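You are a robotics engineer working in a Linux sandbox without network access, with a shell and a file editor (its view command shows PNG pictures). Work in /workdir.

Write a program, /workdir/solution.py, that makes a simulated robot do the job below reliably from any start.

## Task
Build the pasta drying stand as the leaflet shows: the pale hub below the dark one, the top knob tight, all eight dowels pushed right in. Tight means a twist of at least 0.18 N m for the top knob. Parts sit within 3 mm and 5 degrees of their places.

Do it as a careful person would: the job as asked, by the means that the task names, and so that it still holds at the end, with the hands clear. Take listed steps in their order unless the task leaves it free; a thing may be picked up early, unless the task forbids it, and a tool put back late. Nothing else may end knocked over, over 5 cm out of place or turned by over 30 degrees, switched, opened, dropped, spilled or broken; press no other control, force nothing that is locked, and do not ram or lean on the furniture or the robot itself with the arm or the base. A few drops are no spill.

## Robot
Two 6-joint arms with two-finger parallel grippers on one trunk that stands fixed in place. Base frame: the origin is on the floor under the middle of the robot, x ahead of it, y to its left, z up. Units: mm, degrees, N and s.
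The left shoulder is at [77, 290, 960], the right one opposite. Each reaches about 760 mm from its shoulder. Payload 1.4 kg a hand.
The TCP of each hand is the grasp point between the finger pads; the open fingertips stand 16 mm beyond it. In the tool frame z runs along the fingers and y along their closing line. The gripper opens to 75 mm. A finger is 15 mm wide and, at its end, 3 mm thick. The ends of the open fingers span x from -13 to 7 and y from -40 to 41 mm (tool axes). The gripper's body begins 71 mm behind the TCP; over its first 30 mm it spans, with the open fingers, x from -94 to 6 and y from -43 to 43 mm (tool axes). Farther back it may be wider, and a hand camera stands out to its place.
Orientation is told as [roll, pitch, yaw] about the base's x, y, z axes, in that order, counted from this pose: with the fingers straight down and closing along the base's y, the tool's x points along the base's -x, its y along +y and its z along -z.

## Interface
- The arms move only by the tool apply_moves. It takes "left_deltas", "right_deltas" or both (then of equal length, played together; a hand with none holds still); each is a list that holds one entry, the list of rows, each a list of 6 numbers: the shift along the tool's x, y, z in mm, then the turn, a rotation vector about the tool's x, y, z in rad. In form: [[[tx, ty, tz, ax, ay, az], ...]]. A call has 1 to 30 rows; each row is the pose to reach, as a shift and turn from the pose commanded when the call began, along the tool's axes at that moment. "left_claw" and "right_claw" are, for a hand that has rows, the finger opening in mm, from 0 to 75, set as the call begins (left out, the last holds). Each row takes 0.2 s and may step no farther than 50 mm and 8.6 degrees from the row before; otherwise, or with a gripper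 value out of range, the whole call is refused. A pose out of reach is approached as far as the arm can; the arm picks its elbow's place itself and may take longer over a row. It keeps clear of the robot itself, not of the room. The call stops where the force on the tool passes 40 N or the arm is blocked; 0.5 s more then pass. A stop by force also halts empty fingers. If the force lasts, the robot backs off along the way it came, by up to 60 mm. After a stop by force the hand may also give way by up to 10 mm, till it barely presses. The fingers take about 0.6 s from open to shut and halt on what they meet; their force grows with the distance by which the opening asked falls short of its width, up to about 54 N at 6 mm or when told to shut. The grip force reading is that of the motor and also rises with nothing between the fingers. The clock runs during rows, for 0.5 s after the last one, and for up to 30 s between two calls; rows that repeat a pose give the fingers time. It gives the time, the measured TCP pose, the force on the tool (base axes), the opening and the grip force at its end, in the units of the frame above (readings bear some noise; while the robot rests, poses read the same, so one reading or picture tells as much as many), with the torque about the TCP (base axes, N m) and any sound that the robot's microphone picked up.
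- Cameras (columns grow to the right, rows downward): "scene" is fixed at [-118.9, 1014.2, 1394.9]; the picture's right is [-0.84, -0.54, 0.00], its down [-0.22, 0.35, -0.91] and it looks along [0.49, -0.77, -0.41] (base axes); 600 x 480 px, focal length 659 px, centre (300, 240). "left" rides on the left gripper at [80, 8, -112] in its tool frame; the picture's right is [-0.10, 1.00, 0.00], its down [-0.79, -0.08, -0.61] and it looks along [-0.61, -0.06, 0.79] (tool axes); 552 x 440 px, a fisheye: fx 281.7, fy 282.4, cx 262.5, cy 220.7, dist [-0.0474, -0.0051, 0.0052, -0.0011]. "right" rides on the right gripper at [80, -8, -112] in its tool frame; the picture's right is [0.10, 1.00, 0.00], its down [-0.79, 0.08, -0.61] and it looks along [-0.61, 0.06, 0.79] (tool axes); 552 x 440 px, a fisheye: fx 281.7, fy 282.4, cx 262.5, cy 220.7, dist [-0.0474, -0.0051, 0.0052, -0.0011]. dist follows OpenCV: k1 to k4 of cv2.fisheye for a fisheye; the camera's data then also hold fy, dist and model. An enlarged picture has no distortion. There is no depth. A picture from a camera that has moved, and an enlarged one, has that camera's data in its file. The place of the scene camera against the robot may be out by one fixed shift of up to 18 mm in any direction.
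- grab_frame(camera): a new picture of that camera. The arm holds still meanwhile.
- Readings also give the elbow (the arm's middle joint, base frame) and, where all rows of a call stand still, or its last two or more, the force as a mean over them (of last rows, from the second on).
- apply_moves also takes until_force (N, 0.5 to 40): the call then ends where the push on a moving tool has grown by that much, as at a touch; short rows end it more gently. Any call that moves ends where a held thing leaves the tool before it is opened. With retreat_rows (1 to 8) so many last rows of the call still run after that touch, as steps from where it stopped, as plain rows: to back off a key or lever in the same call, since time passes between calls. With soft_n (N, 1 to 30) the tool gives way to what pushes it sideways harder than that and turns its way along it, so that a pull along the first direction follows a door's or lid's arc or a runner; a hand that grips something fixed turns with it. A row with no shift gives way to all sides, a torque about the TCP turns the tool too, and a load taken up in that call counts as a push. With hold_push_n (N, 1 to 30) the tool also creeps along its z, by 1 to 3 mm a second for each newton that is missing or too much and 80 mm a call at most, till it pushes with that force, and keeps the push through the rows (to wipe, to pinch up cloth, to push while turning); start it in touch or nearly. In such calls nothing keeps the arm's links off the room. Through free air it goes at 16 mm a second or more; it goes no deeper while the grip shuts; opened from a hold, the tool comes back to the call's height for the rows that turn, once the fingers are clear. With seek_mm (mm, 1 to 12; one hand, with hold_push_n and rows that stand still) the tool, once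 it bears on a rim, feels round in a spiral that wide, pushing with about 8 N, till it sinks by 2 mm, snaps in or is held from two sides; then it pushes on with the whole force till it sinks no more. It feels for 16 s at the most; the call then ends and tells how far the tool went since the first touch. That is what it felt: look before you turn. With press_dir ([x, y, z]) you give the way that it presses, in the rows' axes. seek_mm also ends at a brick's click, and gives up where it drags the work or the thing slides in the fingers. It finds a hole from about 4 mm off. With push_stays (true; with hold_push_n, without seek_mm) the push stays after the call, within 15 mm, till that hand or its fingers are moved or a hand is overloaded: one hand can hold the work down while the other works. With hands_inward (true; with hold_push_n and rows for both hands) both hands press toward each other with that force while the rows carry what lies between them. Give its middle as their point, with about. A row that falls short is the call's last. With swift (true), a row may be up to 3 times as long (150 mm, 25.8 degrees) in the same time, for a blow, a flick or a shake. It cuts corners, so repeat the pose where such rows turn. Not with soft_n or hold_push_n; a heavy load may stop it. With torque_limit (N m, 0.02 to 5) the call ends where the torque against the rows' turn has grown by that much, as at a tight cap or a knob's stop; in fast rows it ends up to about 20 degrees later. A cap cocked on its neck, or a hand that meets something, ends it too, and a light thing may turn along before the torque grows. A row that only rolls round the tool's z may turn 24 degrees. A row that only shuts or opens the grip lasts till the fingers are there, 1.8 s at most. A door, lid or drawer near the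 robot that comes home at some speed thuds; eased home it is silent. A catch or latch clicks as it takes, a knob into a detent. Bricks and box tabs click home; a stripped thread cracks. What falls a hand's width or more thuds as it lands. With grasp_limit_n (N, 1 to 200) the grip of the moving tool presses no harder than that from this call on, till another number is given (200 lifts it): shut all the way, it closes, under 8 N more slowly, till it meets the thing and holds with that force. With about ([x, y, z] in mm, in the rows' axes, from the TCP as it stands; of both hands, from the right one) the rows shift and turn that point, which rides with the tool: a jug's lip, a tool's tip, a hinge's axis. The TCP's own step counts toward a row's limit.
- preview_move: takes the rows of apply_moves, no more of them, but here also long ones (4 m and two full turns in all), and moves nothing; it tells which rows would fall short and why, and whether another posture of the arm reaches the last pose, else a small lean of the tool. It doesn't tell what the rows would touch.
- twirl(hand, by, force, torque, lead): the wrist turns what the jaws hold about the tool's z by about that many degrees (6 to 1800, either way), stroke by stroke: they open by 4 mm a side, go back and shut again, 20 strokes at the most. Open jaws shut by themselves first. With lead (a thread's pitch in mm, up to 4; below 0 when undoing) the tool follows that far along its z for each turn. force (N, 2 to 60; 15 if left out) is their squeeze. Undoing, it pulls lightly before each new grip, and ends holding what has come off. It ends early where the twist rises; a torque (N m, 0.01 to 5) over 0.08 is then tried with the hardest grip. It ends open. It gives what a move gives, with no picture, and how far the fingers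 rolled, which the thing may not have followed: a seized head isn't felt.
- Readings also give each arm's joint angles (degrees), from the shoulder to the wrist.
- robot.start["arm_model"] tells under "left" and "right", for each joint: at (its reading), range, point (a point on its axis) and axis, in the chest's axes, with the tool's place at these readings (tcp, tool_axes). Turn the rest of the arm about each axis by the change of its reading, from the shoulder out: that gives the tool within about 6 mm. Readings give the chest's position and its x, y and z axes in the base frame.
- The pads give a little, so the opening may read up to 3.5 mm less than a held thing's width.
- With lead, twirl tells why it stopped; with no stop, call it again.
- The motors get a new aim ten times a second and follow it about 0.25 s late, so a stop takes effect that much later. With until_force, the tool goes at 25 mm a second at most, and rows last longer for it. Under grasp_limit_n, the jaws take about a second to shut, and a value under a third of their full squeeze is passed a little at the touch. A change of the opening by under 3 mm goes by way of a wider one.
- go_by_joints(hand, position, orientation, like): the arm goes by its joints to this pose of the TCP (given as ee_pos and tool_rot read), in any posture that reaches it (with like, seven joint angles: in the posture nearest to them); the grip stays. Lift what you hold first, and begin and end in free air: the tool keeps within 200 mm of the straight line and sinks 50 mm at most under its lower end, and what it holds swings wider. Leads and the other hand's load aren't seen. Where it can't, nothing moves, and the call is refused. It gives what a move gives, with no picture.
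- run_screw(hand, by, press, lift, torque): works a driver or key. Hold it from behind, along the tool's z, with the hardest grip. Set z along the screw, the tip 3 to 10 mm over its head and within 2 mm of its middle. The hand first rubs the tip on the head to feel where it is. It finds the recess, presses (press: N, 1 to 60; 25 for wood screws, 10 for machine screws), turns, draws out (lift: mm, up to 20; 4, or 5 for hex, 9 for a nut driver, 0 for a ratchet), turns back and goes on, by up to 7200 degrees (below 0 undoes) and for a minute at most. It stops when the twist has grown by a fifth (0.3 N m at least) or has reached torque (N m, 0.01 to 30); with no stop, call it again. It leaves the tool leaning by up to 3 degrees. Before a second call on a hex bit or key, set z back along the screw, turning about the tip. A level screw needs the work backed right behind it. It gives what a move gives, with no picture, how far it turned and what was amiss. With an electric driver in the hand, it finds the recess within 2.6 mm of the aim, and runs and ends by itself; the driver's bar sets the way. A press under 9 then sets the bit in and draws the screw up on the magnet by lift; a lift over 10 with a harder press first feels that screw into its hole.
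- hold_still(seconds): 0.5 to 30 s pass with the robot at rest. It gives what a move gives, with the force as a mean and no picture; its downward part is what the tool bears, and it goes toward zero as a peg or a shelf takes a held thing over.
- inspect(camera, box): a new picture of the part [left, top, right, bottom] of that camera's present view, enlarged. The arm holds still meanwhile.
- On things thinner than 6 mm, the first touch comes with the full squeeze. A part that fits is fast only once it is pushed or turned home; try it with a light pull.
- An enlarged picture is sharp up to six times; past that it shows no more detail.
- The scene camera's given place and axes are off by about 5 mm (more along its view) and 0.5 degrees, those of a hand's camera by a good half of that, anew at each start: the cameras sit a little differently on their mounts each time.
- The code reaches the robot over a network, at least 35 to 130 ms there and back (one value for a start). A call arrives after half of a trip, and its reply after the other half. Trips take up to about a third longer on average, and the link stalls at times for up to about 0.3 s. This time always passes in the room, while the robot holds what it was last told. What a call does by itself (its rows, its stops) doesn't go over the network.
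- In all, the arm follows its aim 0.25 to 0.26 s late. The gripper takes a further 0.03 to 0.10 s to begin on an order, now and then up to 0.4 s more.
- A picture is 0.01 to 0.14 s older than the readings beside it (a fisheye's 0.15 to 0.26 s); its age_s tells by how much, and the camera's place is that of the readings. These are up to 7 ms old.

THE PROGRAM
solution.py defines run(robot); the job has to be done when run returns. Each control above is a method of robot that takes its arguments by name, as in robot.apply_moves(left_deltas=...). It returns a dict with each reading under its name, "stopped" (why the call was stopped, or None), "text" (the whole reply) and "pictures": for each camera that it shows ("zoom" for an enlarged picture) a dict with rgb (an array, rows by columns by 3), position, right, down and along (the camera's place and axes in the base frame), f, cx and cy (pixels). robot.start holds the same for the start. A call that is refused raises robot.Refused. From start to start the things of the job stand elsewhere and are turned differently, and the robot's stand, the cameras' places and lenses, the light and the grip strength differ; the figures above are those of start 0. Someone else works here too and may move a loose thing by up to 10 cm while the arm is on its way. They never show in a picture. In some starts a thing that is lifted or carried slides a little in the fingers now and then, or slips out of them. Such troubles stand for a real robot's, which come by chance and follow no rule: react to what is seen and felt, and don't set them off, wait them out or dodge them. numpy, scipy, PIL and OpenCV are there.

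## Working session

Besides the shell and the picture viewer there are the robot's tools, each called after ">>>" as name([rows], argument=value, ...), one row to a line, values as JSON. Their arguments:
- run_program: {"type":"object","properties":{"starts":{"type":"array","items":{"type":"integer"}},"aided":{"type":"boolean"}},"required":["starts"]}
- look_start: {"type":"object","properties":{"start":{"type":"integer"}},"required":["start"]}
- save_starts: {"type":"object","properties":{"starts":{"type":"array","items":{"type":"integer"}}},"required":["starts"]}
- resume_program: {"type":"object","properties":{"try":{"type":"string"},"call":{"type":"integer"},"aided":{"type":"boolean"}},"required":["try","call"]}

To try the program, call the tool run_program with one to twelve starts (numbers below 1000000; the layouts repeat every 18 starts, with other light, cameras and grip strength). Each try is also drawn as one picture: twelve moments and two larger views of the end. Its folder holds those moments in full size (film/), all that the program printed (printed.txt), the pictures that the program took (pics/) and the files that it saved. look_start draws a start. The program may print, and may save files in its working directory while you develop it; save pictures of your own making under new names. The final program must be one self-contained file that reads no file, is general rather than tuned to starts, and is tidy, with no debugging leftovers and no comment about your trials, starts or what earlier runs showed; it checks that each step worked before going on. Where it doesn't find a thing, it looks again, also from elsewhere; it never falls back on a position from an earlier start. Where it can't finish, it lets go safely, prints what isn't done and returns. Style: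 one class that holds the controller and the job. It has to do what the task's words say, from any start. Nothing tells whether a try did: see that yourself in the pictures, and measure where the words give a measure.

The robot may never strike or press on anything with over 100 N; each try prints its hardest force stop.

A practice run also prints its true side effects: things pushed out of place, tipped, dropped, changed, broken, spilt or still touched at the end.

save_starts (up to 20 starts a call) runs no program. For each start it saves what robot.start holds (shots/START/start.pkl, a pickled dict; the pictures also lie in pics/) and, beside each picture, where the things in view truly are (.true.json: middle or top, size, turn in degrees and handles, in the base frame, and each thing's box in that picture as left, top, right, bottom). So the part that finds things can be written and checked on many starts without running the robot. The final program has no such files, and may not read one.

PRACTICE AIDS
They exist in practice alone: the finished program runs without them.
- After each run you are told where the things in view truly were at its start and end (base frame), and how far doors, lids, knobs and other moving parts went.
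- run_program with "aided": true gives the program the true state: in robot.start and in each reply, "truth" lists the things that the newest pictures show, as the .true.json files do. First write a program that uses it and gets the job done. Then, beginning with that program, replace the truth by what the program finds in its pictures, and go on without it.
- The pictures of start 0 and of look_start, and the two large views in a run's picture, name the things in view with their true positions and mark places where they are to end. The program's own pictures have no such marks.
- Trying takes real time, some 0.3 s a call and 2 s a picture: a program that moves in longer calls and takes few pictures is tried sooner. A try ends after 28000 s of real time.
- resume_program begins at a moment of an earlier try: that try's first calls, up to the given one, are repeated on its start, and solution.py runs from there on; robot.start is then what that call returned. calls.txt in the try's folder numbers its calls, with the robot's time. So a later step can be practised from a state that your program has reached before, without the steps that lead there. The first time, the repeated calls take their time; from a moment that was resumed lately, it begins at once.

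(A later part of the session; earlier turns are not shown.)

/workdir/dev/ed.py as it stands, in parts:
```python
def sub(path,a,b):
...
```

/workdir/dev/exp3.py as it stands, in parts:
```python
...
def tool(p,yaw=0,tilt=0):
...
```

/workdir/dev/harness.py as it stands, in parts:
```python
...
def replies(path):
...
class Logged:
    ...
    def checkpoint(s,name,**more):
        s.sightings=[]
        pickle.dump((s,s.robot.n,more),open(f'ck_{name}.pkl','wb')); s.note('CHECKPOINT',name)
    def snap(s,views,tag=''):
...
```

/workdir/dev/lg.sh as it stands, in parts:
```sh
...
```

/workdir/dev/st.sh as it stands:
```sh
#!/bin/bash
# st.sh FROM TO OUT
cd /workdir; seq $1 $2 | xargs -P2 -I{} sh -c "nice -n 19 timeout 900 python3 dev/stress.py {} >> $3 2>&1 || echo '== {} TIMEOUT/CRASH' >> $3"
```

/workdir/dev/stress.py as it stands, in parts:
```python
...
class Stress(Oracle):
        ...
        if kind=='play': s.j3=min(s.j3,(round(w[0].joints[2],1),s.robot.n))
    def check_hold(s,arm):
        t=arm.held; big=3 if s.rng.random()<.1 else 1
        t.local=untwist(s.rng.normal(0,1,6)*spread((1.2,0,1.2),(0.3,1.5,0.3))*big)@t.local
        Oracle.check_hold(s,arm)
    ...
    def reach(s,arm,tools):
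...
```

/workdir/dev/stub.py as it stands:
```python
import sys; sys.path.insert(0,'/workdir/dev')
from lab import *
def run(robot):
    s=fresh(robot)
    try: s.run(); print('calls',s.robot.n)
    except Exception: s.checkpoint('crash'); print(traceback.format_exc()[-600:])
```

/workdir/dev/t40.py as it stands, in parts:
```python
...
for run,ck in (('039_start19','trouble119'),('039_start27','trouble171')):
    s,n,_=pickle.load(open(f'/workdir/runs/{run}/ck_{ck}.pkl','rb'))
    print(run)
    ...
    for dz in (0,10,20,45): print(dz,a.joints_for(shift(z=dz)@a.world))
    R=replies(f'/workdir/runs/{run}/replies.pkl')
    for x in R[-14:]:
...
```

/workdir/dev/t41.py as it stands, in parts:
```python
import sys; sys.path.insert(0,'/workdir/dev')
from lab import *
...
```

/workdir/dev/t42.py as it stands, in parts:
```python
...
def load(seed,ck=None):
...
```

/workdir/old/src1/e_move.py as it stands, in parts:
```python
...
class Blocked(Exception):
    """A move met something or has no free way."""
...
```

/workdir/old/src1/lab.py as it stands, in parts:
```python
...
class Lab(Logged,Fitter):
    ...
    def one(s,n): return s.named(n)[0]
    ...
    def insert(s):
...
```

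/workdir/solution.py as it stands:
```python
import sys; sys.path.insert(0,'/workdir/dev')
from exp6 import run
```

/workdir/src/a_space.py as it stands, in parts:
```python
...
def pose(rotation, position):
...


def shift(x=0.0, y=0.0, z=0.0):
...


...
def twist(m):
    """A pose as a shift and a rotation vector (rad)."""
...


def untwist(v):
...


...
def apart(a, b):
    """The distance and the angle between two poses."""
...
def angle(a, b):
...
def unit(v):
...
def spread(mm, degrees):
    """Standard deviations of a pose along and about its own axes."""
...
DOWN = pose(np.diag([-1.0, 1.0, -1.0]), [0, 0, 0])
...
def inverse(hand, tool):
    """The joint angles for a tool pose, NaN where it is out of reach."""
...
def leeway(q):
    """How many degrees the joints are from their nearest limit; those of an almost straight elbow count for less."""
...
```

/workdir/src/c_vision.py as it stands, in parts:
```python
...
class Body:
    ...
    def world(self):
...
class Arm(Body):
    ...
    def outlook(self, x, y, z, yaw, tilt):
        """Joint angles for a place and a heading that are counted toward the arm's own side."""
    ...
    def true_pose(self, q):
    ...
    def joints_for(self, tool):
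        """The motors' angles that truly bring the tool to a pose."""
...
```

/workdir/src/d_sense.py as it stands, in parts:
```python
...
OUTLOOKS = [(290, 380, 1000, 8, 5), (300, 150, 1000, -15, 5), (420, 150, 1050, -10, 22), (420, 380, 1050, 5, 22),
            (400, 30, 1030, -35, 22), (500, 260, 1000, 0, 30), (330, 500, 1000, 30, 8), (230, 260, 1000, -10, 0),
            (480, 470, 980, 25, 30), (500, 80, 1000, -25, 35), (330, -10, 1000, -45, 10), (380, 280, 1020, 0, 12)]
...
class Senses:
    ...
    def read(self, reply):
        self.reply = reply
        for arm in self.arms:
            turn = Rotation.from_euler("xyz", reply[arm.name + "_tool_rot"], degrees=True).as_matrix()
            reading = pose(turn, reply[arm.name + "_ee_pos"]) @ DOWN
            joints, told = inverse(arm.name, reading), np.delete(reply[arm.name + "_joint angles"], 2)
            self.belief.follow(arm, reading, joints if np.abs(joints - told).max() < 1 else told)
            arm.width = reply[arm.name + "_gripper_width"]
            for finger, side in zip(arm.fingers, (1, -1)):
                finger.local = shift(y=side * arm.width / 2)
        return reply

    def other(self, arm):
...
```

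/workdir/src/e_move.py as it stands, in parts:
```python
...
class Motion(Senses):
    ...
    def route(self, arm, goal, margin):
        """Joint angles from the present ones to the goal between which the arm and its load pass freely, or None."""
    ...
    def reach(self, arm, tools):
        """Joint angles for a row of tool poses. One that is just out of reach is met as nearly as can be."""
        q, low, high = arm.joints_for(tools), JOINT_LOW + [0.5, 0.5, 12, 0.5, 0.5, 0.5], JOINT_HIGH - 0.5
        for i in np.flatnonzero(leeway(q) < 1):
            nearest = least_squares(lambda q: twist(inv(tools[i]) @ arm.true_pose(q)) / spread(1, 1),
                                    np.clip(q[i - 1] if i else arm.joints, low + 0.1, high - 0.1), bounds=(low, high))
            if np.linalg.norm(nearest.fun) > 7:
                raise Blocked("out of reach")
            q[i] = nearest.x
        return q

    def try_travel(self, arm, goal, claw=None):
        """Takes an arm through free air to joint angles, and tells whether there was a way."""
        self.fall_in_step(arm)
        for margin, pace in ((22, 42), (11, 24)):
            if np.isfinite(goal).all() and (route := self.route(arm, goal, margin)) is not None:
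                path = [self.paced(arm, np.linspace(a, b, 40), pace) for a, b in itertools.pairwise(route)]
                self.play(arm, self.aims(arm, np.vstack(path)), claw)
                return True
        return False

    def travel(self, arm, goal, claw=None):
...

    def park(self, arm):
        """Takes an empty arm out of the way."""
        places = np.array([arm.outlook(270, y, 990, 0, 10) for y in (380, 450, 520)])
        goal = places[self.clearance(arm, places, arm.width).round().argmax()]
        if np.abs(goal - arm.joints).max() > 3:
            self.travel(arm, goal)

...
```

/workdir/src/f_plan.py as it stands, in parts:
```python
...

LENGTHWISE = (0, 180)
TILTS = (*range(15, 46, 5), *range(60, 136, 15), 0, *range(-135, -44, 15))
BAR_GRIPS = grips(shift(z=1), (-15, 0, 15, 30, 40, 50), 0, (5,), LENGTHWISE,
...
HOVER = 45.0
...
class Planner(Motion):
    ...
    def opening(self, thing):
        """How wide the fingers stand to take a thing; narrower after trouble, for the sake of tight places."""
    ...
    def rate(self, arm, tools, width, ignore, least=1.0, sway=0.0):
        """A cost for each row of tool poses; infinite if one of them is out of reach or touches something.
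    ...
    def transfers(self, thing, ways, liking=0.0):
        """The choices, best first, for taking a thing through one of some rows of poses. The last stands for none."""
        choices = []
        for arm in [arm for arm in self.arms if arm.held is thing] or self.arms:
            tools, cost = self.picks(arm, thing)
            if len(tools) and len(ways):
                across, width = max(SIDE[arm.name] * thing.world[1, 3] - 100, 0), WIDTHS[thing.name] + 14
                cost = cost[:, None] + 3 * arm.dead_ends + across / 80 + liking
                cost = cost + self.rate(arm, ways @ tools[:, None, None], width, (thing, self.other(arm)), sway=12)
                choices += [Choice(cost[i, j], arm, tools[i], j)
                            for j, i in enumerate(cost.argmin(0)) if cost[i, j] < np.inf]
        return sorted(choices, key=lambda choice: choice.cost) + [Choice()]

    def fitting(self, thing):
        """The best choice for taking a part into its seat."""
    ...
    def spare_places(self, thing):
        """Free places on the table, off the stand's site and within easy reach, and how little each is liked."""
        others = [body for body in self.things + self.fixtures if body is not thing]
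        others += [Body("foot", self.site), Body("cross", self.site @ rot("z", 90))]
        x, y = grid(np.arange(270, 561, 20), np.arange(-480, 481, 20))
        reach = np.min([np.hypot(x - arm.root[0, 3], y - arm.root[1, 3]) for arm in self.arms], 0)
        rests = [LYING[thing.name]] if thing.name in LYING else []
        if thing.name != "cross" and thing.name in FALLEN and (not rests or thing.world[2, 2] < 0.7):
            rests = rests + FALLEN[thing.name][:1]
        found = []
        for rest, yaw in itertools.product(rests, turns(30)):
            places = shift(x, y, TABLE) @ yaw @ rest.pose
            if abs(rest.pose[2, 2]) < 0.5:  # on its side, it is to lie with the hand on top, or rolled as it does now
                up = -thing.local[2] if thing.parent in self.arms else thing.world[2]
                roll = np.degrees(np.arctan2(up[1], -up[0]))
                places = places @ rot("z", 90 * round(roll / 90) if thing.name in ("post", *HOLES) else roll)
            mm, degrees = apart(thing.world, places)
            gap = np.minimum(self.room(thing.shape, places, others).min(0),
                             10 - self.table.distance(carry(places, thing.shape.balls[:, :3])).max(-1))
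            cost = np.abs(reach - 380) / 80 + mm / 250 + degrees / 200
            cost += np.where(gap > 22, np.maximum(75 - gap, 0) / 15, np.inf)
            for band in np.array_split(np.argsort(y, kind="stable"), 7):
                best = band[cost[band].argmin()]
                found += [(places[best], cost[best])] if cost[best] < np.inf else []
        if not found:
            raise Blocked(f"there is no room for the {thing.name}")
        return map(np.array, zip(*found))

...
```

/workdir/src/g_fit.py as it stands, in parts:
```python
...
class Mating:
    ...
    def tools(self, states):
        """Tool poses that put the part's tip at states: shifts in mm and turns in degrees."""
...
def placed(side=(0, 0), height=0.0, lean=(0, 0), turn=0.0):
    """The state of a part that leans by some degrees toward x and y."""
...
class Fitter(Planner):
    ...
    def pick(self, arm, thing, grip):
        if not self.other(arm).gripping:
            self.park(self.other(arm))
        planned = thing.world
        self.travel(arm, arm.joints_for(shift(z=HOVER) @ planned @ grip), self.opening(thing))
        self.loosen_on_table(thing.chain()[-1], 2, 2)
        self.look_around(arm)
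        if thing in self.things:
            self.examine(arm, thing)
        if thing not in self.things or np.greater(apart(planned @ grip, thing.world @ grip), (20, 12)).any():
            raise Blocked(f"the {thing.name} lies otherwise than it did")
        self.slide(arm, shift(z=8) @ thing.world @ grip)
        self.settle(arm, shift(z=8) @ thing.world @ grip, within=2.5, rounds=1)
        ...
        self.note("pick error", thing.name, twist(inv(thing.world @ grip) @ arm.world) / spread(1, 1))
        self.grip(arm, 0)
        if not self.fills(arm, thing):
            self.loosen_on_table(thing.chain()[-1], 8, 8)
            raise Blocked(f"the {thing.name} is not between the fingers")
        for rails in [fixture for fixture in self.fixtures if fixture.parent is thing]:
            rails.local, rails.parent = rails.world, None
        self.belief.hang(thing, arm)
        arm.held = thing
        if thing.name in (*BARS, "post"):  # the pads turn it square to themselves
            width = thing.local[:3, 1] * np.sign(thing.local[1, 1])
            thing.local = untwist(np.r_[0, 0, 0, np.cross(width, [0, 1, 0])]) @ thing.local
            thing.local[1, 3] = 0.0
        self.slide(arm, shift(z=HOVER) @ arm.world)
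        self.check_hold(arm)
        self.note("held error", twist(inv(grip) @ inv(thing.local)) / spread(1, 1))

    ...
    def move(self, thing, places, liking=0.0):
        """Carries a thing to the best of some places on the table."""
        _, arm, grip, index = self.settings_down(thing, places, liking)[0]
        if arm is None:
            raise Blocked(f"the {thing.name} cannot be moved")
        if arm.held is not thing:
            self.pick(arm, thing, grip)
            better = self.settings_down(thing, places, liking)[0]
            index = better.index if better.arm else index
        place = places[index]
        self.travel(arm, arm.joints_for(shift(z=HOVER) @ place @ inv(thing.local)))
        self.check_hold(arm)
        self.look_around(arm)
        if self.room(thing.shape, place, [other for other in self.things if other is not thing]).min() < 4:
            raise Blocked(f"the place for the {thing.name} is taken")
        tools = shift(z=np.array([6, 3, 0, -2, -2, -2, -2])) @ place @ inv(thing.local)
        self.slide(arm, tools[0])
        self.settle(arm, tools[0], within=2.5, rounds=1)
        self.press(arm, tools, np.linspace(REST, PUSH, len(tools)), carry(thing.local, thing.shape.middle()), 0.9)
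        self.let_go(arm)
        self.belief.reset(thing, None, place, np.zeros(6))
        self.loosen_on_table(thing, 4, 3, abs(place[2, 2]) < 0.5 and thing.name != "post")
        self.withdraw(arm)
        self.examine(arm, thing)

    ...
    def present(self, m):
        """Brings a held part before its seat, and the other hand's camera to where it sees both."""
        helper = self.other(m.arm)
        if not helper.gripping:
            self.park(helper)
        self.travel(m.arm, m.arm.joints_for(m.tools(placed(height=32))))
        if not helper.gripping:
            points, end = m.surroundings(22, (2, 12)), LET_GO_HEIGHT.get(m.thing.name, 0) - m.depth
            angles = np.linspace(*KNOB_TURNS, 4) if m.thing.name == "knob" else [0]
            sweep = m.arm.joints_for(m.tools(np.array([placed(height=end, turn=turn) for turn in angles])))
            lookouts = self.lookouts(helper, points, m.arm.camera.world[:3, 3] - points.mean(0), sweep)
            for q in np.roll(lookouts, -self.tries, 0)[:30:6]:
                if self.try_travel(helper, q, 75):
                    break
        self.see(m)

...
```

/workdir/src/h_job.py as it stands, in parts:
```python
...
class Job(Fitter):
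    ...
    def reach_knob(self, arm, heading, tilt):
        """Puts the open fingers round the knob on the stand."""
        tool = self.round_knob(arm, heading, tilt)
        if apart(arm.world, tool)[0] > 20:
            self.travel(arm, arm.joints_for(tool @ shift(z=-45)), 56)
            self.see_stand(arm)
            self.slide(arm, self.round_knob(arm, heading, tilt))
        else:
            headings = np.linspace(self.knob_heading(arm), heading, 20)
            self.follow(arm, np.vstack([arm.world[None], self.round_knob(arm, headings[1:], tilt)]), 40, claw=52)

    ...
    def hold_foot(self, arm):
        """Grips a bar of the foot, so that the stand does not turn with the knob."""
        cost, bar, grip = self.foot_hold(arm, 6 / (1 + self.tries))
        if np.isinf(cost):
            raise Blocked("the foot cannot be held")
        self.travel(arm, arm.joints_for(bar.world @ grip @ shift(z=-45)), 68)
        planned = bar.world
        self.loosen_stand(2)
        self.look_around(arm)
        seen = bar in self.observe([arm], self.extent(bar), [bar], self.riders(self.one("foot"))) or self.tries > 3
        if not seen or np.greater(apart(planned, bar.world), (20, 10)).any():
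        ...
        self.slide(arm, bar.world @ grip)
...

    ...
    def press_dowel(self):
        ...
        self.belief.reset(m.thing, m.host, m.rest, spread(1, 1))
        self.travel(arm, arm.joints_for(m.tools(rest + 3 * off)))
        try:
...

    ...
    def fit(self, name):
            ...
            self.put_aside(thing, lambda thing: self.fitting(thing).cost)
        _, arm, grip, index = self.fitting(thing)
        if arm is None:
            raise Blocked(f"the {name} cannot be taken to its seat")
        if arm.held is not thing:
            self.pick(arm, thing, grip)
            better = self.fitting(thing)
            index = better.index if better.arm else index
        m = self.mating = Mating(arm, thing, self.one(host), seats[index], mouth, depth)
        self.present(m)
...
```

```bash
cd /workdir && cat > /tmp/e3.py <<'EOF'
import sys; sys.path.insert(0,'/workdir/dev')
from ed import *
sub('f_plan.py','''LENGTHWISE = (0, 180)
''','''def squared(name, local):
    """Where a thing sits in the hand once it is lifted: the pads turn one with flat sides square to themselves."""
    if name not in (*BARS, "post"):
        return local
    turn = np.cross(local[..., :3, 1] * np.sign(local[..., 1, 1:2]), [0, 1, 0])
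    local = untwist(np.concatenate([0 * turn, turn], -1)) @ local
    local[..., 1, 3] = 0.0
    return local


LENGTHWISE = (0, 180)
''')
sub('g_fit.py','''        arm.held = thing
        if thing.name in (*BARS, "post"):  # the pads turn it square to themselves
            width = thing.local[:3, 1] * np.sign(thing.local[1, 1])
            thing.local = untwist(np.r_[0, 0, 0, np.cross(width, [0, 1, 0])]) @ thing.local
            thing.local[1, 3] = 0.0
''','''        arm.held, thing.local = thing, squared(thing.name, thing.local)
''')
sub('f_plan.py','''                cost = cost + self.rate(arm, ways @ tools[:, None, None], width, (thing, self.other(arm)), sway=12)
''','''                held = tools if arm.held is thing else inv(squared(thing.name, inv(tools)))
                cost = cost + self.rate(arm, ways @ held[:, None, None], width, (thing, self.other(arm)), sway=12)
''')
sub('f_plan.py','''            cost += np.where(gap > 22, np.maximum(75 - gap, 0) / 15, np.inf)
''','''            cost += np.where(gap > 12, np.maximum(75 - gap, 0) / 15 + 4 * (gap < 22), np.inf)
            if thing.parent in self.arms:
                cost[leeway(inverse(thing.parent.name, places @ inv(thing.local))) < 5] = np.inf
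''')
sub('e_move.py','''            nearest = least_squares(lambda q: twist(inv(tools[i]) @ arm.true_pose(q)) / spread(1, 1),
                                    np.clip(q[i - 1] if i else arm.joints, low + 0.1, high - 0.1), bounds=(low, high))
''','''            start = np.where(np.isnan(q[i]), q[i - 1] if i else arm.joints, q[i])
            nearest = least_squares(lambda q: twist(inv(tools[i]) @ arm.true_pose(q)) / spread(1, 1),
                                    np.clip(start, low + 0.1, high - 0.1), bounds=(low, high))
''')
sub('e_move.py','''            if np.isfinite(goal).all() and (route := self.route(arm, goal, margin)) is not None:''','''            if (route := self.route(arm, goal, margin)) is not None:''')
sub('e_move.py','''    def park(self, arm):''','''    def go(self, arm, tool, claw=None):
        self.travel(arm, self.reach(arm, tool[None])[0], claw)

    def park(self, arm):''')
sub('g_fit.py','self.travel(arm, arm.joints_for(shift(z=HOVER) @ planned @ grip), self.opening(thing))','self.go(arm, shift(z=HOVER) @ planned @ grip, self.opening(thing))')
sub('g_fit.py','self.travel(arm, arm.joints_for(shift(z=HOVER) @ place @ inv(thing.local)))','self.go(arm, shift(z=HOVER) @ place @ inv(thing.local))')
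sub('g_fit.py','self.travel(m.arm, m.arm.joints_for(m.tools(placed(height=32))))','self.go(m.arm, m.tools(placed(height=32)))')
sub('h_job.py','self.travel(arm, arm.joints_for(tool @ shift(z=-45)), 56)','self.go(arm, tool @ shift(z=-45), 56)')
sub('h_job.py','self.travel(arm, arm.joints_for(bar.world @ grip @ shift(z=-45)), 68)','self.go(arm, bar.world @ grip @ shift(z=-45), 68)')
sub('h_job.py','self.travel(arm, arm.joints_for(m.tools(rest + 3 * off)))','self.go(arm, m.tools(rest + 3 * off))')
sub('h_job.py','''        _, arm, grip, index = self.fitting(thing)
        if arm is None:
            raise Blocked(f"the {name} cannot be taken to its seat")
        if arm.held is not thing:
            self.pick(arm, thing, grip)
            better = self.fitting(thing)
            index = better.index if better.arm else index
''','''        _, arm, grip, index = self.fitting(thing)
        if arm and arm.held is not thing:
            self.pick(arm, thing, grip)
            _, arm, _, index = self.fitting(thing)
        if arm is None:
            raise Blocked(f"the {name} cannot be taken to its seat")
''')
EOF
python3 /tmp/e3.py; grep -n "travel(" src/*.py; grep -n "def survey" -A14 src/g_fit.py | grep -n "outlook"; python3 - <<'EOF'
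import sys; sys.path.insert(0,'/workdir/dev')
from lab import *
for h in SIDE:
    a=Arm(h); print([round(float(leeway(a.outlook(*o))),1) for o in OUTLOOKS])
EOF
sed -i 's/^    def check_hold(s,arm):/    def check_hold(s,arm):/' dev/stress.py; rm -f /tmp/st2.txt; for s in 1 0 19 18; do echo $s; done | xargs -P2 -I{} sh -c "timeout 400 python3 dev/stress.py {} >> /tmp/st2.txt 2>&1"; cut -c1-230 /tmp/st2.txt
```

```text
src/e_move.py:167:    def try_travel(self, arm, goal, claw=None):
src/e_move.py:177:    def travel(self, arm, goal, claw=None):
src/e_move.py:178:        if not self.try_travel(arm, goal, claw):
src/e_move.py:183:        self.travel(arm, self.reach(arm, tool[None])[0], claw)
src/e_move.py:190:            self.travel(arm, goal)
src/g_fit.py:84:            if self.clearance(arm, q, 75) > 20 and self.try_travel(arm, q, 75):
src/g_fit.py:240:                if self.try_travel(helper, q, 75):
src/h_job.py:255:            self.travel(arm, arm.outlook(*OUTLOOKS[0]), 75)
3:76-        places = [(arm, arm.outlook(*outlook)) for outlook in OUTLOOKS for arm in self.arms if not arm.gripping]
[12.3, 11.7, 15.0, 17.0, 11.7, 26.6, 12.6, 6.8, 27.7, 20.0, 6.4, 13.7]
[12.3, 11.7, 15.0, 17.0, 11.7, 26.6, 12.6, 6.8, 27.7, 20.0, 6.4, 13.7]
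== 0 L0 ok  calls 1216 cpu 76 j3 (np.float64(41.8), 94) aside ['cross'] soft 0  9.599828027929654 [460. -30. 165.] 
== 1 L1 ok  calls 1240 cpu 85 j3 (np.float64(48.6), 195) aside ['post', 'post'] soft 0  6.73806789369627 [385. -45. -60.] 
== 19 L1 ok disc->[ 642. -251.] calls 1209 cpu 79 j3 (np.float64(50.8), 91) aside ['post'] soft 0  6.633518356178136 [385. -60. -75.] 
== 18 L0 ok  calls 1220 cpu 80 j3 (np.float64(37.1), 180) aside ['cross'] soft 0  9.553204510290083 [460. -30. 165.] 
```

```bash
cd /workdir && rm -rf old/src8 && cp -r src old/src8 && cp dev/stub.py solution.py && rm -f /tmp/st3.txt && (setsid nohup bash dev/st.sh 20 99 /tmp/st3.txt >/dev/null 2>&1 &) ; sleep 1
```

```text
(no output)
```

>>> run_program(starts=[37,40,45,43])

```text
start 37: the program ran to its end; ended at 2122 s after 1452 calls; force stops 0; side effects: none; picture: runs/040_start37/film.png
truly, at the start (base frame, mm): drilled foot bar middle [657.0, 210.0, 755.0], turned 7.0 degrees; cross bar middle [436.0, 95.0, 755.0], turned -71.0 degrees; post middle [498.0, -89.0, 753.0], turned -96.0 degrees; lifting rod middle [561.0, -275.0, 818.0], turned -165.0 degrees; pale hub middle [367.0, -268.0, 754.0], turned -178.0 degrees; dowel middle [349.0, 386.0, 757.0], turned -173.0 degrees; dowel middle [391.0, 392.0, 757.0], turned -173.0 degrees; dowel middle [432.0, 397.0, 757.0], turned -173.0 degrees; dowel middle [474.0, 402.0, 757.0], turned -173.0 degrees; dark hub middle [476.0, -239.0, 754.0], turned 100.0 degrees; dowel middle [516.0, 407.0, 757.0], turned -173.0 degrees; dowel middle [557.0, 412.0, 757.0], turned -173.0 degrees; dowel middle [599.0, 417.0, 757.0], turned -173.0 degrees; dowel middle [641.0, 423.0, 757.0], turned -173.0 degrees; spacer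 middle [400.0, -342.0, 760.0], turned -50.0 degrees; cover disc middle [601.0, -187.0, 745.0], turned 124.0 degrees
truly, at the end (base frame, mm): drilled foot bar middle [385.0, -34.0, 755.0], turned 61.0 degrees; cross bar middle [385.0, -34.0, 755.0], turned -29.0 degrees; post middle [385.0, -34.0, 894.0], turned -31.0 degrees; lifting rod middle [437.0, 58.0, 815.0], turned -14.0 degrees; pale hub middle [385.0, -34.0, 944.0], turned 61.0 degrees; dowel middle [296.0, -57.0, 940.0], turned 87.0 degrees; dowel middle [411.0, -122.0, 940.0], turned 179.0 degrees; dowel middle [473.0, -8.0, 940.0], turned -91.0 degrees; dowel middle [359.0, 54.0, 940.0], turned 0.0 degrees; dark hub middle [385.0, -34.0, 1012.0], turned -121.0 degrees; dowel middle [433.0, 44.0, 1008.0], turned -34.0 degrees; dowel middle [306.0, 12.0, 1008.0], turned -115.0 degrees; dowel middle [337.0, -112.0, 1007.0], turned -27.0 degrees; dowel middle [464.0, -81.0, 1008.0], turned 77.0 degrees; spacer middle [385.0, -34.0, 978.0], turned 59.0 degrees; cover disc middle [385.0, -34.0, 1031.0], turned -122.0 degrees
Trouble: the knob does not go onto the stud
Trouble: the knob does not go onto the stud
Trouble: the dowel cannot be made out
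The stand is built.
calls 1452

start 40: the program ran to its end; ended at 2148 s after 1381 calls; force stops 0; side effects: none; picture: runs/040_start40/film.png
truly, at the start (base frame, mm): drilled foot bar middle [323.0, 139.0, 755.0], turned 105.0 degrees; cross bar middle [614.0, 360.0, 755.0], turned 84.0 degrees; post middle [377.0, -78.0, 753.0], turned -104.0 degrees; lifting rod middle [480.0, -221.0, 818.0], turned 165.0 degrees; pale hub middle [268.0, -206.0, 754.0], turned 115.0 degrees; dowel middle [252.0, 469.0, 757.0], turned 179.0 degrees; dowel middle [294.0, 468.0, 757.0], turned 179.0 degrees; dowel middle [336.0, 467.0, 757.0], turned 179.0 degrees; dowel middle [378.0, 466.0, 757.0], turned 179.0 degrees; dark hub middle [368.0, -236.0, 754.0], turned 83.0 degrees; dowel middle [420.0, 465.0, 757.0], turned 179.0 degrees; dowel middle [462.0, 464.0, 757.0], turned 179.0 degrees; dowel middle [504.0, 463.0, 757.0], turned 179.0 degrees; dowel middle [546.0, 461.0, 757.0], turned 179.0 degrees; spacer middle [479.0, 147.0, 760.0], turned -103.0 degrees; cover disc middle [491.0, -309.0, 745.0], turned 165.0 degrees
truly, at the end (base frame, mm): drilled foot bar middle [346.0, -5.0, 755.0], turned 175.0 degrees; cross bar middle [346.0, -5.0, 755.0], turned 85.0 degrees; post middle [346.0, -5.0, 894.0], turned -7.0 degrees; lifting rod middle [240.0, 4.0, 815.0], turned -126.0 degrees; pale hub middle [345.0, -6.0, 944.0], turned -97.0 degrees; dowel middle [288.0, 67.0, 940.0], turned 21.0 degrees; dowel middle [273.0, -63.0, 940.0], turned -47.0 degrees; dowel middle [403.0, -77.0, 940.0], turned -158.0 degrees; dowel middle [417.0, 51.0, 940.0], turned -68.0 degrees; dark hub middle [346.0, -6.0, 1012.0], turned 83.0 degrees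; dowel middle [437.0, -17.0, 1008.0], turned 88.0 degrees; dowel middle [357.0, 85.0, 1008.0], turned 177.0 degrees; dowel middle [254.0, 6.0, 1007.0], turned -92.0 degrees; dowel middle [335.0, -97.0, 1008.0], turned -2.0 degrees; spacer middle [346.0, -6.0, 978.0], turned -97.0 degrees; cover disc middle [346.0, -6.0, 1031.0], turned 173.0 degrees
Trouble: the knob does not go onto the stud
The stand is built.
calls 1381

start 45: the program ran to its end; ended at 1936 s after 1332 calls; force stops 0; side effects: none; picture: runs/040_start45/film.png
truly, at the start (base frame, mm): drilled foot bar middle [607.0, 104.0, 755.0], turned 115.0 degrees; cross bar middle [354.0, 108.0, 755.0], turned 50.0 degrees; post middle [395.0, -182.0, 753.0], turned -87.0 degrees; lifting rod middle [531.0, -313.0, 818.0], turned 171.0 degrees; pale hub middle [239.0, -254.0, 754.0], turned -107.0 degrees; dowel middle [249.0, 341.0, 757.0], turned -157.0 degrees; dowel middle [288.0, 357.0, 757.0], turned -157.0 degrees; dowel middle [327.0, 373.0, 757.0], turned -157.0 degrees; dowel middle [366.0, 390.0, 757.0], turned -157.0 degrees; dark hub middle [366.0, -305.0, 754.0], turned -78.0 degrees; dowel middle [404.0, 406.0, 757.0], turned -157.0 degrees; dowel middle [443.0, 422.0, 757.0], turned -157.0 degrees; dowel middle [482.0, 438.0, 757.0], turned -157.0 degrees; dowel middle [521.0, 454.0, 757.0], turned -157.0 degrees; spacer middle [493.0, 46.0, 760.0], turned 155.0 degrees; cover disc middle [419.0, -56.0, 745.0], turned 90.0 degrees
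truly, at the end (base frame, mm): drilled foot bar middle [383.0, -7.0, 755.0], turned -25.0 degrees; cross bar middle [383.0, -7.0, 755.0], turned 65.0 degrees; post middle [383.0, -7.0, 894.0], turned 64.0 degrees; lifting rod middle [478.0, -51.0, 815.0], turned -25.0 degrees; pale hub middle [383.0, -7.0, 944.0], turned 63.0 degrees; dowel middle [296.0, -36.0, 940.0], turned -54.0 degrees; dowel middle [413.0, -94.0, 940.0], turned 24.0 degrees; dowel middle [470.0, 22.0, 940.0], turned 114.0 degrees; dowel middle [464.0, -49.0, 1008.0], turned 64.0 degrees; dark hub middle [383.0, -7.0, 1012.0], turned 153.0 degrees; dowel middle [353.0, 80.0, 940.0], turned -155.0 degrees; dowel middle [425.0, 75.0, 1008.0], turned 169.0 degrees; dowel middle [301.0, 34.0, 1008.0], turned -115.0 degrees; dowel middle [341.0, -89.0, 1007.0], turned -25.0 degrees; spacer middle [383.0, -7.0, 978.0], turned -117.0 degrees; cover disc middle [383.0, -7.0, 1031.0], turned -27.0 degrees
Trouble: the foot is not where it was
The stand is built.
calls 1332

start 43: the program ran to its end; ended at 1796 s after 1213 calls; force stops 0; side effects: none; picture: runs/040_start43/film.png
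truly, at the start (base frame, mm): drilled foot bar middle [385.0, 23.0, 755.0], turned -39.0 degrees; cross bar middle [647.0, 41.0, 755.0], turned -64.0 degrees; post middle [408.0, -153.0, 753.0], turned -84.0 degrees; lifting rod middle [488.0, -349.0, 818.0], turned 175.0 degrees; pale hub middle [312.0, -293.0, 754.0], turned 79.0 degrees; dowel middle [294.0, 286.0, 757.0], turned -159.0 degrees; dowel middle [333.0, 301.0, 757.0], turned -159.0 degrees; dowel middle [372.0, 317.0, 757.0], turned -159.0 degrees; dowel middle [411.0, 332.0, 757.0], turned -159.0 degrees; dark hub middle [427.0, -240.0, 754.0], turned -122.0 degrees; dowel middle [450.0, 347.0, 757.0], turned -159.0 degrees; dowel middle [490.0, 363.0, 757.0], turned -159.0 degrees; dowel middle [529.0, 378.0, 757.0], turned -159.0 degrees; dowel middle [568.0, 394.0, 757.0], turned -159.0 degrees; spacer middle [351.0, -376.0, 760.0], turned -87.0 degrees; cover disc middle [516.0, -230.0, 745.0], turned -168.0 degrees
truly, at the end (base frame, mm): drilled foot bar middle [378.0, -13.0, 755.0], turned -28.0 degrees; cross bar middle [378.0, -13.0, 755.0], turned 62.0 degrees; post middle [378.0, -13.0, 894.0], turned 60.0 degrees; lifting rod middle [471.0, -63.0, 815.0], turned -28.0 degrees; pale hub middle [378.0, -14.0, 944.0], turned 150.0 degrees; dowel middle [289.0, -37.0, 940.0], turned -58.0 degrees; dowel middle [402.0, -102.0, 940.0], turned 32.0 degrees; dowel middle [467.0, 11.0, 940.0], turned 123.0 degrees; dowel middle [354.0, 75.0, 940.0], turned -148.0 degrees; dark hub middle [378.0, -14.0, 1012.0], turned -30.0 degrees; dowel middle [299.0, 32.0, 1008.0], turned -118.0 degrees; dowel middle [423.0, 66.0, 1008.0], turned -34.0 degrees; dowel middle [330.0, -92.0, 1007.0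], turned -29.0 degrees; dowel middle [458.0, -59.0, 1008.0], turned 63.0 degrees; spacer middle [378.0, -14.0, 978.0], turned 150.0 degrees; cover disc middle [378.0, -14.0, 1031.0], turned -30.0 degrees
The stand is built.
calls 1213
```

View /workdir/runs/040_start37/film.png

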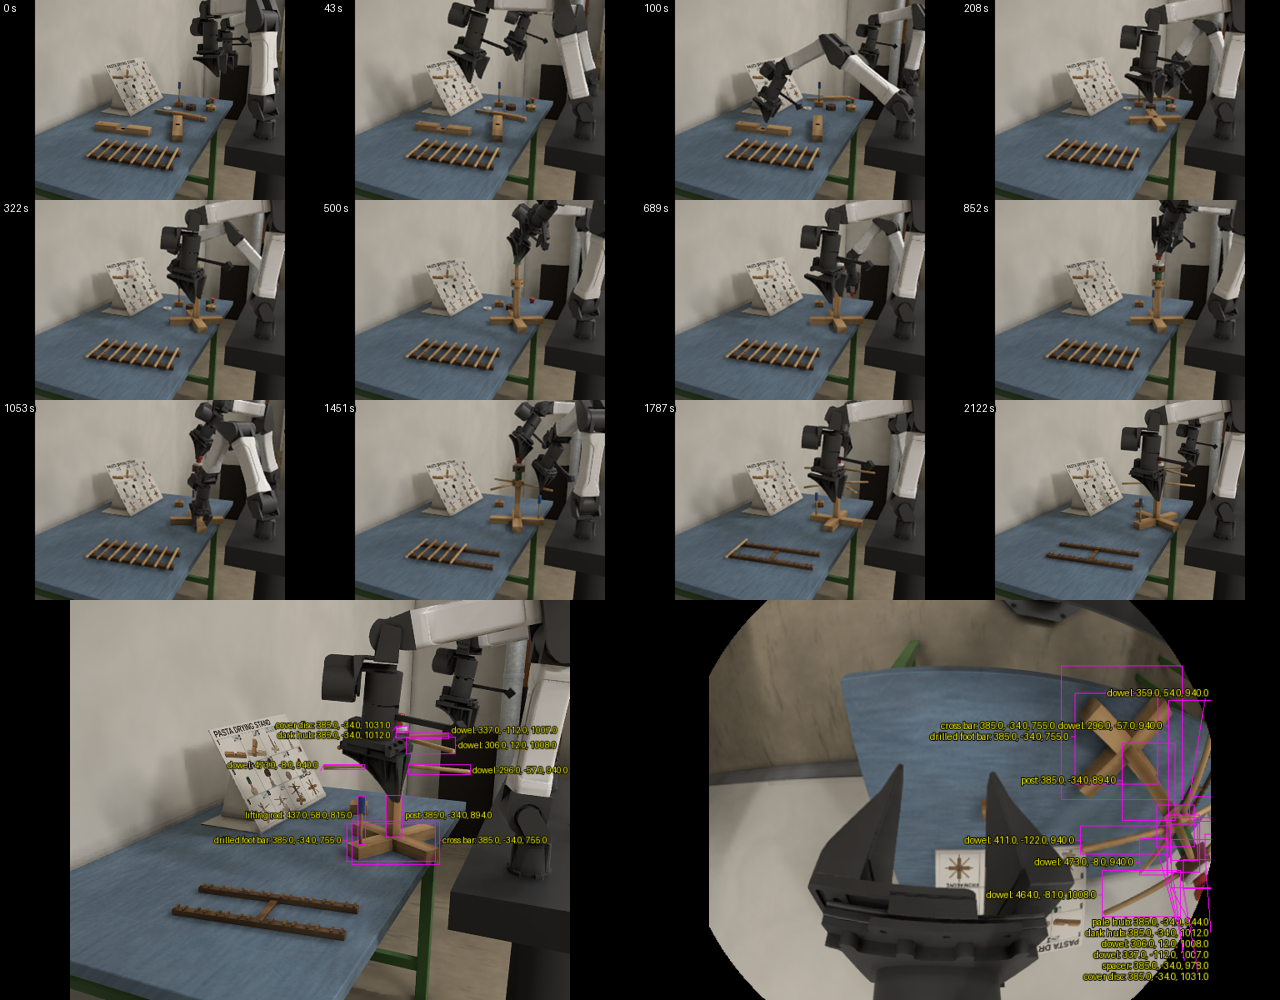

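```bash
cd /workdir; grep -c "^==" /tmp/st3.txt; grep "^==" /tmp/st3.txt | grep -c " ok "; grep -v "^== .* ok .*soft 0" /tmp/st3.txt | sed 's/np.float64//' | cut -c1-210; pgrep -f stress.py | wc -l
```

```text
0
0grep: /tmp/st3.txt: No such file or directory
grep: /tmp/st3.txt: No such file or directory
grep: /tmp/st3.txt: No such file or directory
```

```bash
cd /workdir && for r in 37 40; do echo == $r; a=$(grep -m1 "plan knob" runs/040_start$r/log.txt | cut -d' ' -f1); b=$(grep -m1 "DONE fit knob" runs/040_start$r/log.txt | cut -d' ' -f1); P=1 W=120 bash dev/lg.sh 040_start$r $a $b | grep "SEEN\|felt\|TROUBLE\|plan\|held err" | sed 's/ foot.*//' | tr '\n' '|' | sed 's/TROUBLE/\nTROUBLE/g'; echo; done
```

```text
== 37
539 SEEN [-0.3 -0.3 -9.0 -0.1 -0.4 0.1]|539 plan knob right 0.8|554 held error [-0.4 0.2 0.3 0.1 0.4 0.0]|561 SEEN [3.6 1.4 36.1 0.7 0.2 -3.0]|565 SEEN [0.3 0.6 11.0 0.3 -0.0 1.1]|571 SEEN [1.3 0.2 5.5 -0.0 -0.3 0.2]|577 SEEN [-0.6 0.5 6.9 0.0 0.3 1.3]|578 felt [1.2 -1.4 -1.9 -0.6 0.0 -0.0]|579 felt [-0.3 -0.1 -2.0 -0.4 -0.0 23.9]|580 felt [1.2 0.1 20.3 0.0 0.1 0.1]|584 SEEN [0.6 1.0 20.2 0.0 -0.2 -0.4]|588 SEEN [-0.1 -0.3 10.9 0.0 0.0 1.8]|594 SEEN [0.7 1.7 6.8 0.1 0.1 1.1]|600 SEEN [2.2 0.8 3.5 -0.3 -0.0 0.3]|606 SEEN [-0.9 -0.3 3.8 -0.4 0.4 1.6]|607 felt [-0.0 -1.9 -2.2 -0.6 0.1 0.2]|608 felt [1.2 -0.7 -2.1 -0.4 -0.1 23.8]|609 felt [1.9 0.0 23.5 0.3 0.5 0.0]|613 SEEN [4.4 0.0 23.9 0.5 0.6 -0.6]|617 SEEN [0.5 0.5 10.0 -0.0 0.2 0.6]|623 SEEN [-0.7 1. 7.8 0.0 0.3 1.3]|628 SEEN [0.2 0.1 5.1 -0.2 0.2 0.7]|629 felt [0.8 -1.6 -2.3 -0.6 -0.0 -0.0]|630 felt [1. 0.3 -1.8 -0.3 -0.2 23.7]|631 felt [1.7 0.2 21.9 0.1 0.0 0.1]|635 SEEN [3.0 0.7 21.6 0.1 -0. 0.6]|635 
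TROUBLE the knob does not go onto the stud Blocked < fit start_thread|635 plan knob right 0.5|642 SEEN [1.8 0.3 36.3 0.9 0.6 1.8]|646 SEEN [0.8 0.7 11.5 0.1 0.2 2.5]|652 SEEN [-1.3 -0.6 4.4 -0.3 0.3 2.2]|656 SEEN [2.1 0.4 4.9 -0. -0.0 -0.1]|662 SEEN [0.7 -0.2 5.3 -0.0 0.0 3.1]|663 felt [2.1 -1.9 -2.5 -0.8 0.0 0.0]|664 felt [0.3 -0.9 -1.9 -0.5 0.0 23.7]|665 felt [1.1 -1.2 20.6 0.0 0.4 0.0]|669 SEEN [2.0 -0.9 20.9 0.0 0.4 1.9]|673 SEEN [0.9 0.2 11.2 0.1 0.4 1.2]|679 SEEN [-1.4 -1.1 5.9 -0.2 0.4 3.6]|685 SEEN [1.0 1.1 3.1 0.0 0.0 0.5]|691 SEEN [0.7 0.3 3.1 -0.0 0.0 2.4]|692 felt [1.9 -1.3 -2.2 -0.3 0.2 0.0]|693 felt [-0.0 0.1 -1.6 -0.3 -0.1 23.7]|694 felt [-0.1 0.3 20.3 0.2 0.5 0.1]|698 SEEN [0.8 0.8 20.4 0.3 0.7 1.7]|702 SEEN [0.6 0.6 8.6 -0.0 0.1 1.7]|708 SEEN [0.3 0.4 3.5 0.1 -0.0 0.7]|709 felt [1.1 -3.3 -1.9 -1.0 -0.1 0.2]|710 felt [1.3 -0.7 -1.8 -0.7 -0.0 23.8]|711 felt [0.9 -0.1 21.0 -0.0 0.2 0.2]|715 SEEN [1.6 -0.3 20.8 0.0 0.3 3.4]|715 
TROUBLE the knob does not go onto the stud Blocked < fit start_thread|715 plan knob right 0.5|722 SEEN [-0.5 -0.0 29.9 -0.6 -0.6 2.3]|726 SEEN [-0.4 0.2 10.3 0.1 0.2 2.7]|732 SEEN [1.0 -0.3 7.6 -0.1 0.3 3.2]|733 felt [0.4 -3.2 -1.8 -0.7 -0.0 -0.0]|734 felt [-0.2 0.7 -1.9 -0.3 0.2 23.7]|735 felt [0.9 2.4 22.8 0.2 0.5 0.0]|739 SEEN [1.3 2.7 22.5 0.4 0.4 2.5]|743 SEEN [0.5 0.3 10.4 0.0 0.1 2.8]|749 SEEN [0.4 0.5 4.3 0.1 0.0 2.3]|750 felt [0.5 -4.0 -7.9 -1.7 -0.0 0.0]|754 SEEN [-0.3 -0.3 -7.7 -0.2 -0.3 2.1]|759 SEEN [-0.3 -0.2 -7.8 -0.0 -0.2 -18.7]|
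== 40
547 SEEN [-0.0 -0.1 -8.8 0.0 -0.1 0.2]|547 plan knob right 0.8|563 held error [1.2 -0.0 -0.2 -0.4 -1.5 -0.0]|569 SEEN [-3.0 -1.4 34.4 -0.3 -1.2 0.9]|573 SEEN [-1.3 -0.2 8.1 -0. 0.0 0.5]|579 SEEN [-1.2 -0.2 -0.1 -0.1 0.5 0.9]|585 SEEN [-0.9 -0.2 0.5 0.2 0.2 1.7]|586 felt [-3.6 -0.4 -2.1 0.1 0.3 -0.0]|587 felt [-2.4 -1.0 -1.7 0.0 0.1 23.6]|588 felt [-2.6 -2.4 19.0 0.1 -0.3 0.3]|592 SEEN [-2.5 -2.5 18.8 0.0 -0.2 3.4]|596 SEEN [-1.3 -1.8 9.1 0.2 0.0 3.0]|602 SEEN [0.9 1.5 2.5 0.2 -0.2 5.8]|608 SEEN [0.0 -1.2 3.0 -0.1 -1. -0.4]|614 SEEN [-1.2 -0.1 3.4 -0.0 -0.7 3.4]|615 felt [-2.7 -0.9 -1.9 0.1 0.2 0.1]|616 felt [-1.8 -0.5 -1.8 -0.2 0.1 23.9]|617 felt [-2.7 -1.2 20.2 0.1 -0.3 -0.0]|621 SEEN [-2.7 -1.6 20.1 0.2 -0.3 0.9]|625 SEEN [-1.4 -1.3 8.0 -0.1 0.1 1.6]|630 SEEN [-0.3 0.6 3.5 0.1 0.2 1.8]|631 felt [-1.5 -0.7 -1.6 -0.1 0.1 -0.1]|632 felt [-2.3 -0.5 -1.8 0.0 0.1 23.8]|633 felt [-3.7 -2.0 19.7 0.2 -0.1 0.2]|637 SEEN [-3.7 -2.2 19.8 0.1 -0.0 2.8]|637 
TROUBLE the knob does not go onto the stud Blocked < fit start_thread|637 plan knob right 0.4|644 SEEN [-1.6 1.5 25.3 0.0 0.9 1.8]|648 SEEN [-1.0 0.3 8.4 -0.0 -0.2 3.0]|654 SEEN [0.6 -0.1 3.9 0.1 0.3 1.8]|655 felt [-2.9 -0.4 -1.9 0.1 0.3 0.0]|656 felt [-2.5 -0.6 -1.8 -0.0 -0.1 23.7]|657 felt [-3.2 -1.1 19.5 -0.2 -0.2 0.1]|661 SEEN [-3.2 -2.2 19.4 -0.2 -0.3 3.8]|665 SEEN [-0.5 -0.8 8.4 -0.2 0.0 0.2]|671 SEEN [-0.7 1.4 0.9 0.1 0.5 2.4]|677 SEEN [0.4 0.0 1.9 -0.2 -0.0 2.1]|678 felt [-3.2 -0.6 -2.2 -0.0 0.2 -0.0]|679 felt [-0.6 -1.8 -1.8 -0.1 -0.1 23.8]|680 felt [-2.0 -4.4 18.7 0.0 -0.1 0.1]|684 SEEN [-2.3 -4.9 18.8 -0.0 -0.1 1.7]|688 SEEN [-1.5 -1.8 5.1 -0.0 0.4 0.7]|694 SEEN [-0.3 2.3 2.3 0.5 0.2 1.6]|700 SEEN [0.5 -1.5 2.4 -0.0 -0.1 1.3]|706 SEEN [-0.7 1.4 0.9 -0.1 0.0 1.3]|707 felt [-4.5 1.3 -7.9 0.5 1.5 -0.0]|711 SEEN [-0.1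 0.2 -7.6 0.2 0.5 1.9]|716 SEEN [0.0 0.2 -7.5 0.0 0.0 -17.1]|
```

```bash
cd /workdir && ls /tmp | head; cat > dev/t48.py <<'EOF'
import sys; sys.path.insert(0,'/workdir/dev')
from lab import *
import exp6,glob
np.set_printoptions(precision=1,suppress=True,linewidth=200,sign=' ',floatmode='fixed')
for run in sorted(glob.glob('/workdir/runs/03[89]_*')+glob.glob('/workdir/runs/040_*')):
    L=open(run+'/log.txt').read().split('\n')
    a=[i for i,l in enumerate(L) if 'plan knob' in l]; b=[i for i,l in enumerate(L) if 'DONE fit knob' in l]
    if not a or not b: continue
    ck=[l.split()[-1] for l in L[b[0]-2:b[0]+1] if 'CHECKPOINT' in l][0]; s=pickle.load(open(f'{run}/ck_{ck}.pkl','rb'))[0]
    arm=min(s.arms,key=lambda a:apart(a.world,s.one('knob').world)[0]); R={x[0]:x for x in replies(run+'/replies.pkl')}
    F=s.one('post').world
    print(run[14:],arm.name,'tilt %.0f'%angle(arm.world[:3,2],-UP),arm.joints)
    last=None; seq=[(int(l.split()[0]),l.split()[2],np.array(re.search(r'\[(.*?)\]',l).group(1).split(),float)) for l in L[a[0]:b[0]] if ' SEEN ' in l or ' felt ' in l]
    for i,(n,k,v) in enumerate(seq):
        if k=='felt' and seq[i-1][1]=='SEEN' and seq[i-1][2][2]>-3 and v[2]<3:
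            r=R[n][3]; T=pose(Rotation.from_euler('xyz',r[arm.name+'_tool_rot'],degrees=True).as_matrix(),r[arm.name+'_ee_pos'])@DOWN
            h=unit((F[:3,:3].T@T[:3,2])[:2]); M=np.array([h,[-h[1],h[0]]]); f=lambda v:np.r_[M@v[:2],v[2]]
            rest=[x for x in seq[i+1:i+3] if x[1]=='felt'] if v[2]>-3 else []
            print('  ',n,'aim',f(seq[i-1][2]),'land',f(v),*[f(x[2]) for x in rest],'bias',f(rest[1][2]-rest[0][2])[:2] if len(rest)>1 else '', 'IN' if v[2]<-3 else 'in by search' if rest and rest[0][2][2]<-3 else '')
EOF
python3 dev/t48.py; grep -n '"knob"\|"post"' -A3 src/b_shapes.py | head -30
```

```text
bash_jobs.1000
bash_tool_5500ea9f-408b-47b0-acbd-340032f5abbf
built.py
e1.py
e2.py
e3.py
e4.py
e5.py
e_move_prm.py
g17.txt
038_start14 right tilt 38 [  49.2   18.9   64.3   74.0  121.7   55.6]
   642 aim [-1.0  1.0  4.9] land [-3.1 -0.4 -2.4] [-1.9 -1.0 -2.1] [-2.3 -2.3 21.8] bias [-0.4 -1.3] 
   663 aim [ 0.3 -0.6  4.3] land [-2.2 -1.5 -2.1] [-2.0 -0.6 -2.0] [-2.9 -0.7 20.3] bias [-0.9 -0.2] 
   680 aim [ 0.3  0.6  3.3] land [-3.5  0.4 -8.0] bias  IN
038_start2 right tilt 44 [  41.3   29.2   54.5   64.1  111.9   24.4]
   575 aim [ 0.4  0.0  3.2] land [ 0.4 -2.3 -2.4] [-4.4 -1.0 -7.7] bias  in by search
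038_start5 right tilt 39 [  39.3    6.5   82.9   55.6  102.6   21.7]
   730 aim [-1.1 -1.3  3.5] land [-2.2 -2.0 -2.3] [-5.5 -2.5 -8.0] bias  in by search
039_start18 right tilt 38 [  39.4   12.9   74.7   54.0  103.6   13.9]
   560 aim [-0.1  0.3  5.0] land [-1.7 -1.3 -2.5] [-4.8 -2.5 -8.3] bias  in by search
040_start37 right tilt 37 [  47.3   15.4   69.2   66.8  116.2   37.0]
   578 aim [ 0.7  0.5  6.9] land [-1.8 -0.8 -1.9] [-0.0  0.4 -2.1] [-0.2 -1.3 20.4] bias [-0.1 -1.7] 
   607 aim [-0.2  1.0  3.9] land [-1.9  0.5 -2.3] [-1.0 -1.1 -2.1] [-0.4 -1.9 23.6] bias [ 0.6 -0.8] 
   629 aim [ 0.1 -0.3  5.1] land [-1.8 -0.6 -2.3] [ 0.1 -1.0 -1.8] [-0.0 -1.7 21.9] bias [-0.1 -0.7] 
   663 aim [-0.3 -0.7  5.3] land [-1.9 -2.2 -2.6] [-1.0 -0.3 -1.9] [-1.2 -1.1 20.6] bias [-0.2 -0.8] 
   692 aim [ 0.4 -0.7  3.1] land [-1.1 -2.1 -2.2] [ 0.1  0.0 -1.7] [  0.3   0.1  20.4] bias [ 0.2  0.1] 
   709 aim [ 0.5 -0.3  3.6] land [-3.0 -1.8 -1.9] [-0.5 -1.4 -1.9] [ 0.0 -1.0 21.1] bias [ 0.5  0.5] 
   733 aim [-0.4 -1.0  7.7] land [-3.2 -0.2 -1.8] [ 0.8  0.2 -2.0] [ 2.4 -1.1 22.8] bias [ 1.6 -1.3] 
   750 aim [ 0.6 -0.4  4.3] land [-4.0 -0.8 -7.9] bias  IN
040_start40 right tilt 40 [  58.7    9.5   77.6   63.2  120.2   43.0]
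   586 aim [-0.8 -0.5  0.6] land [-3.3 -1.6 -2.1] [-1.9 -1.7 -1.8] [-1.7 -3.1 19.1] bias [ 0.3 -1.4] 
   615 aim [-0.9 -0.8  3.4] land [-1.8 -2.3 -1.9] [-1.3 -1.5 -1.9] [-1.6 -2.5 20.3] bias [-0.3 -1.0] 
   631 aim [-0.7  0.3  3.5] land [-0.7 -1.5 -1.7] [-1.5 -1.9 -1.8] [-1.7 -3.9 19.7] bias [-0.2 -2.1] 
   655 aim [ 0.7  0.1  3.9] land [-2.7 -1.3 -2.0] [-2.2 -1.4 -1.9] [-2.8 -2.1 19.5] bias [-0.6 -0.7] 
   678 aim [ 0.4  0.2  1.9] land [-2.6 -2.0 -2.2] [ 0.2 -1.9 -1.9] [ 0.1 -4.9 18.8] bias [-0.2 -3.0] 
   707 aim [-1.4  0.8  1.0] land [-4.5 -1.3 -7.9] bias  IN
040_start43 right tilt 39 [  49.7   11.0   77.3   61.0  111.4   30.7]
   543 aim [ 0.5 -0.5  3.8] land [-1.2 -1.6 -2.5] [-4.5 -2.8 -8.2] bias  in by search
040_start45 right tilt 44 [  55.5    7.6   81.7   53.1  118.9   36.9]
   590 aim [ 0.3 -0.1  2.8] land [-4.6 -0.4 -8.4] bias  IN
198:    "post": Shape("wood").prism(rectangle(18, 18), -28.5, 0, 0.8).prism(rectangle(26, 26), 0, 160, 1.7)
199-    .prism(rectangle(14, 14), 160, 265).paint("steel").cylinder(2.8, 265, 279.5)
200-    .fill(9, z=-19.5).fill(13, z=np.linspace(13, 147, 8)).fill(7, z=np.linspace(170, 272, 9)),
201-    "rod": Shape("wood").cylinder(4, -70, 30).paint("blue").cylinder(8, 30, 70, (1.5, 4))
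--
208:    "knob": Shape("red", 1.5).cylinder(11.8, 0, 17, (0.5, 0.1)).cylinder(16.9, 17, 31, (0.3, 5)).fill(15.5, z=15.5),
209-    "dowel": Shape("wood").cylinder(5, -80, 80, (1.4, 1.4)).fill(5, z=np.linspace(-75, 75, 13)),
210-    "rails": Shape("dark").solid(rectangle(16, 44) + [9, 0], 42, 58).solid(rectangle(16, 44) + [9, 0], -58, -42),
211-    "trunk": Shape("hand").solid(rectangle(410, 890), 0, 866, shift(-40))
```

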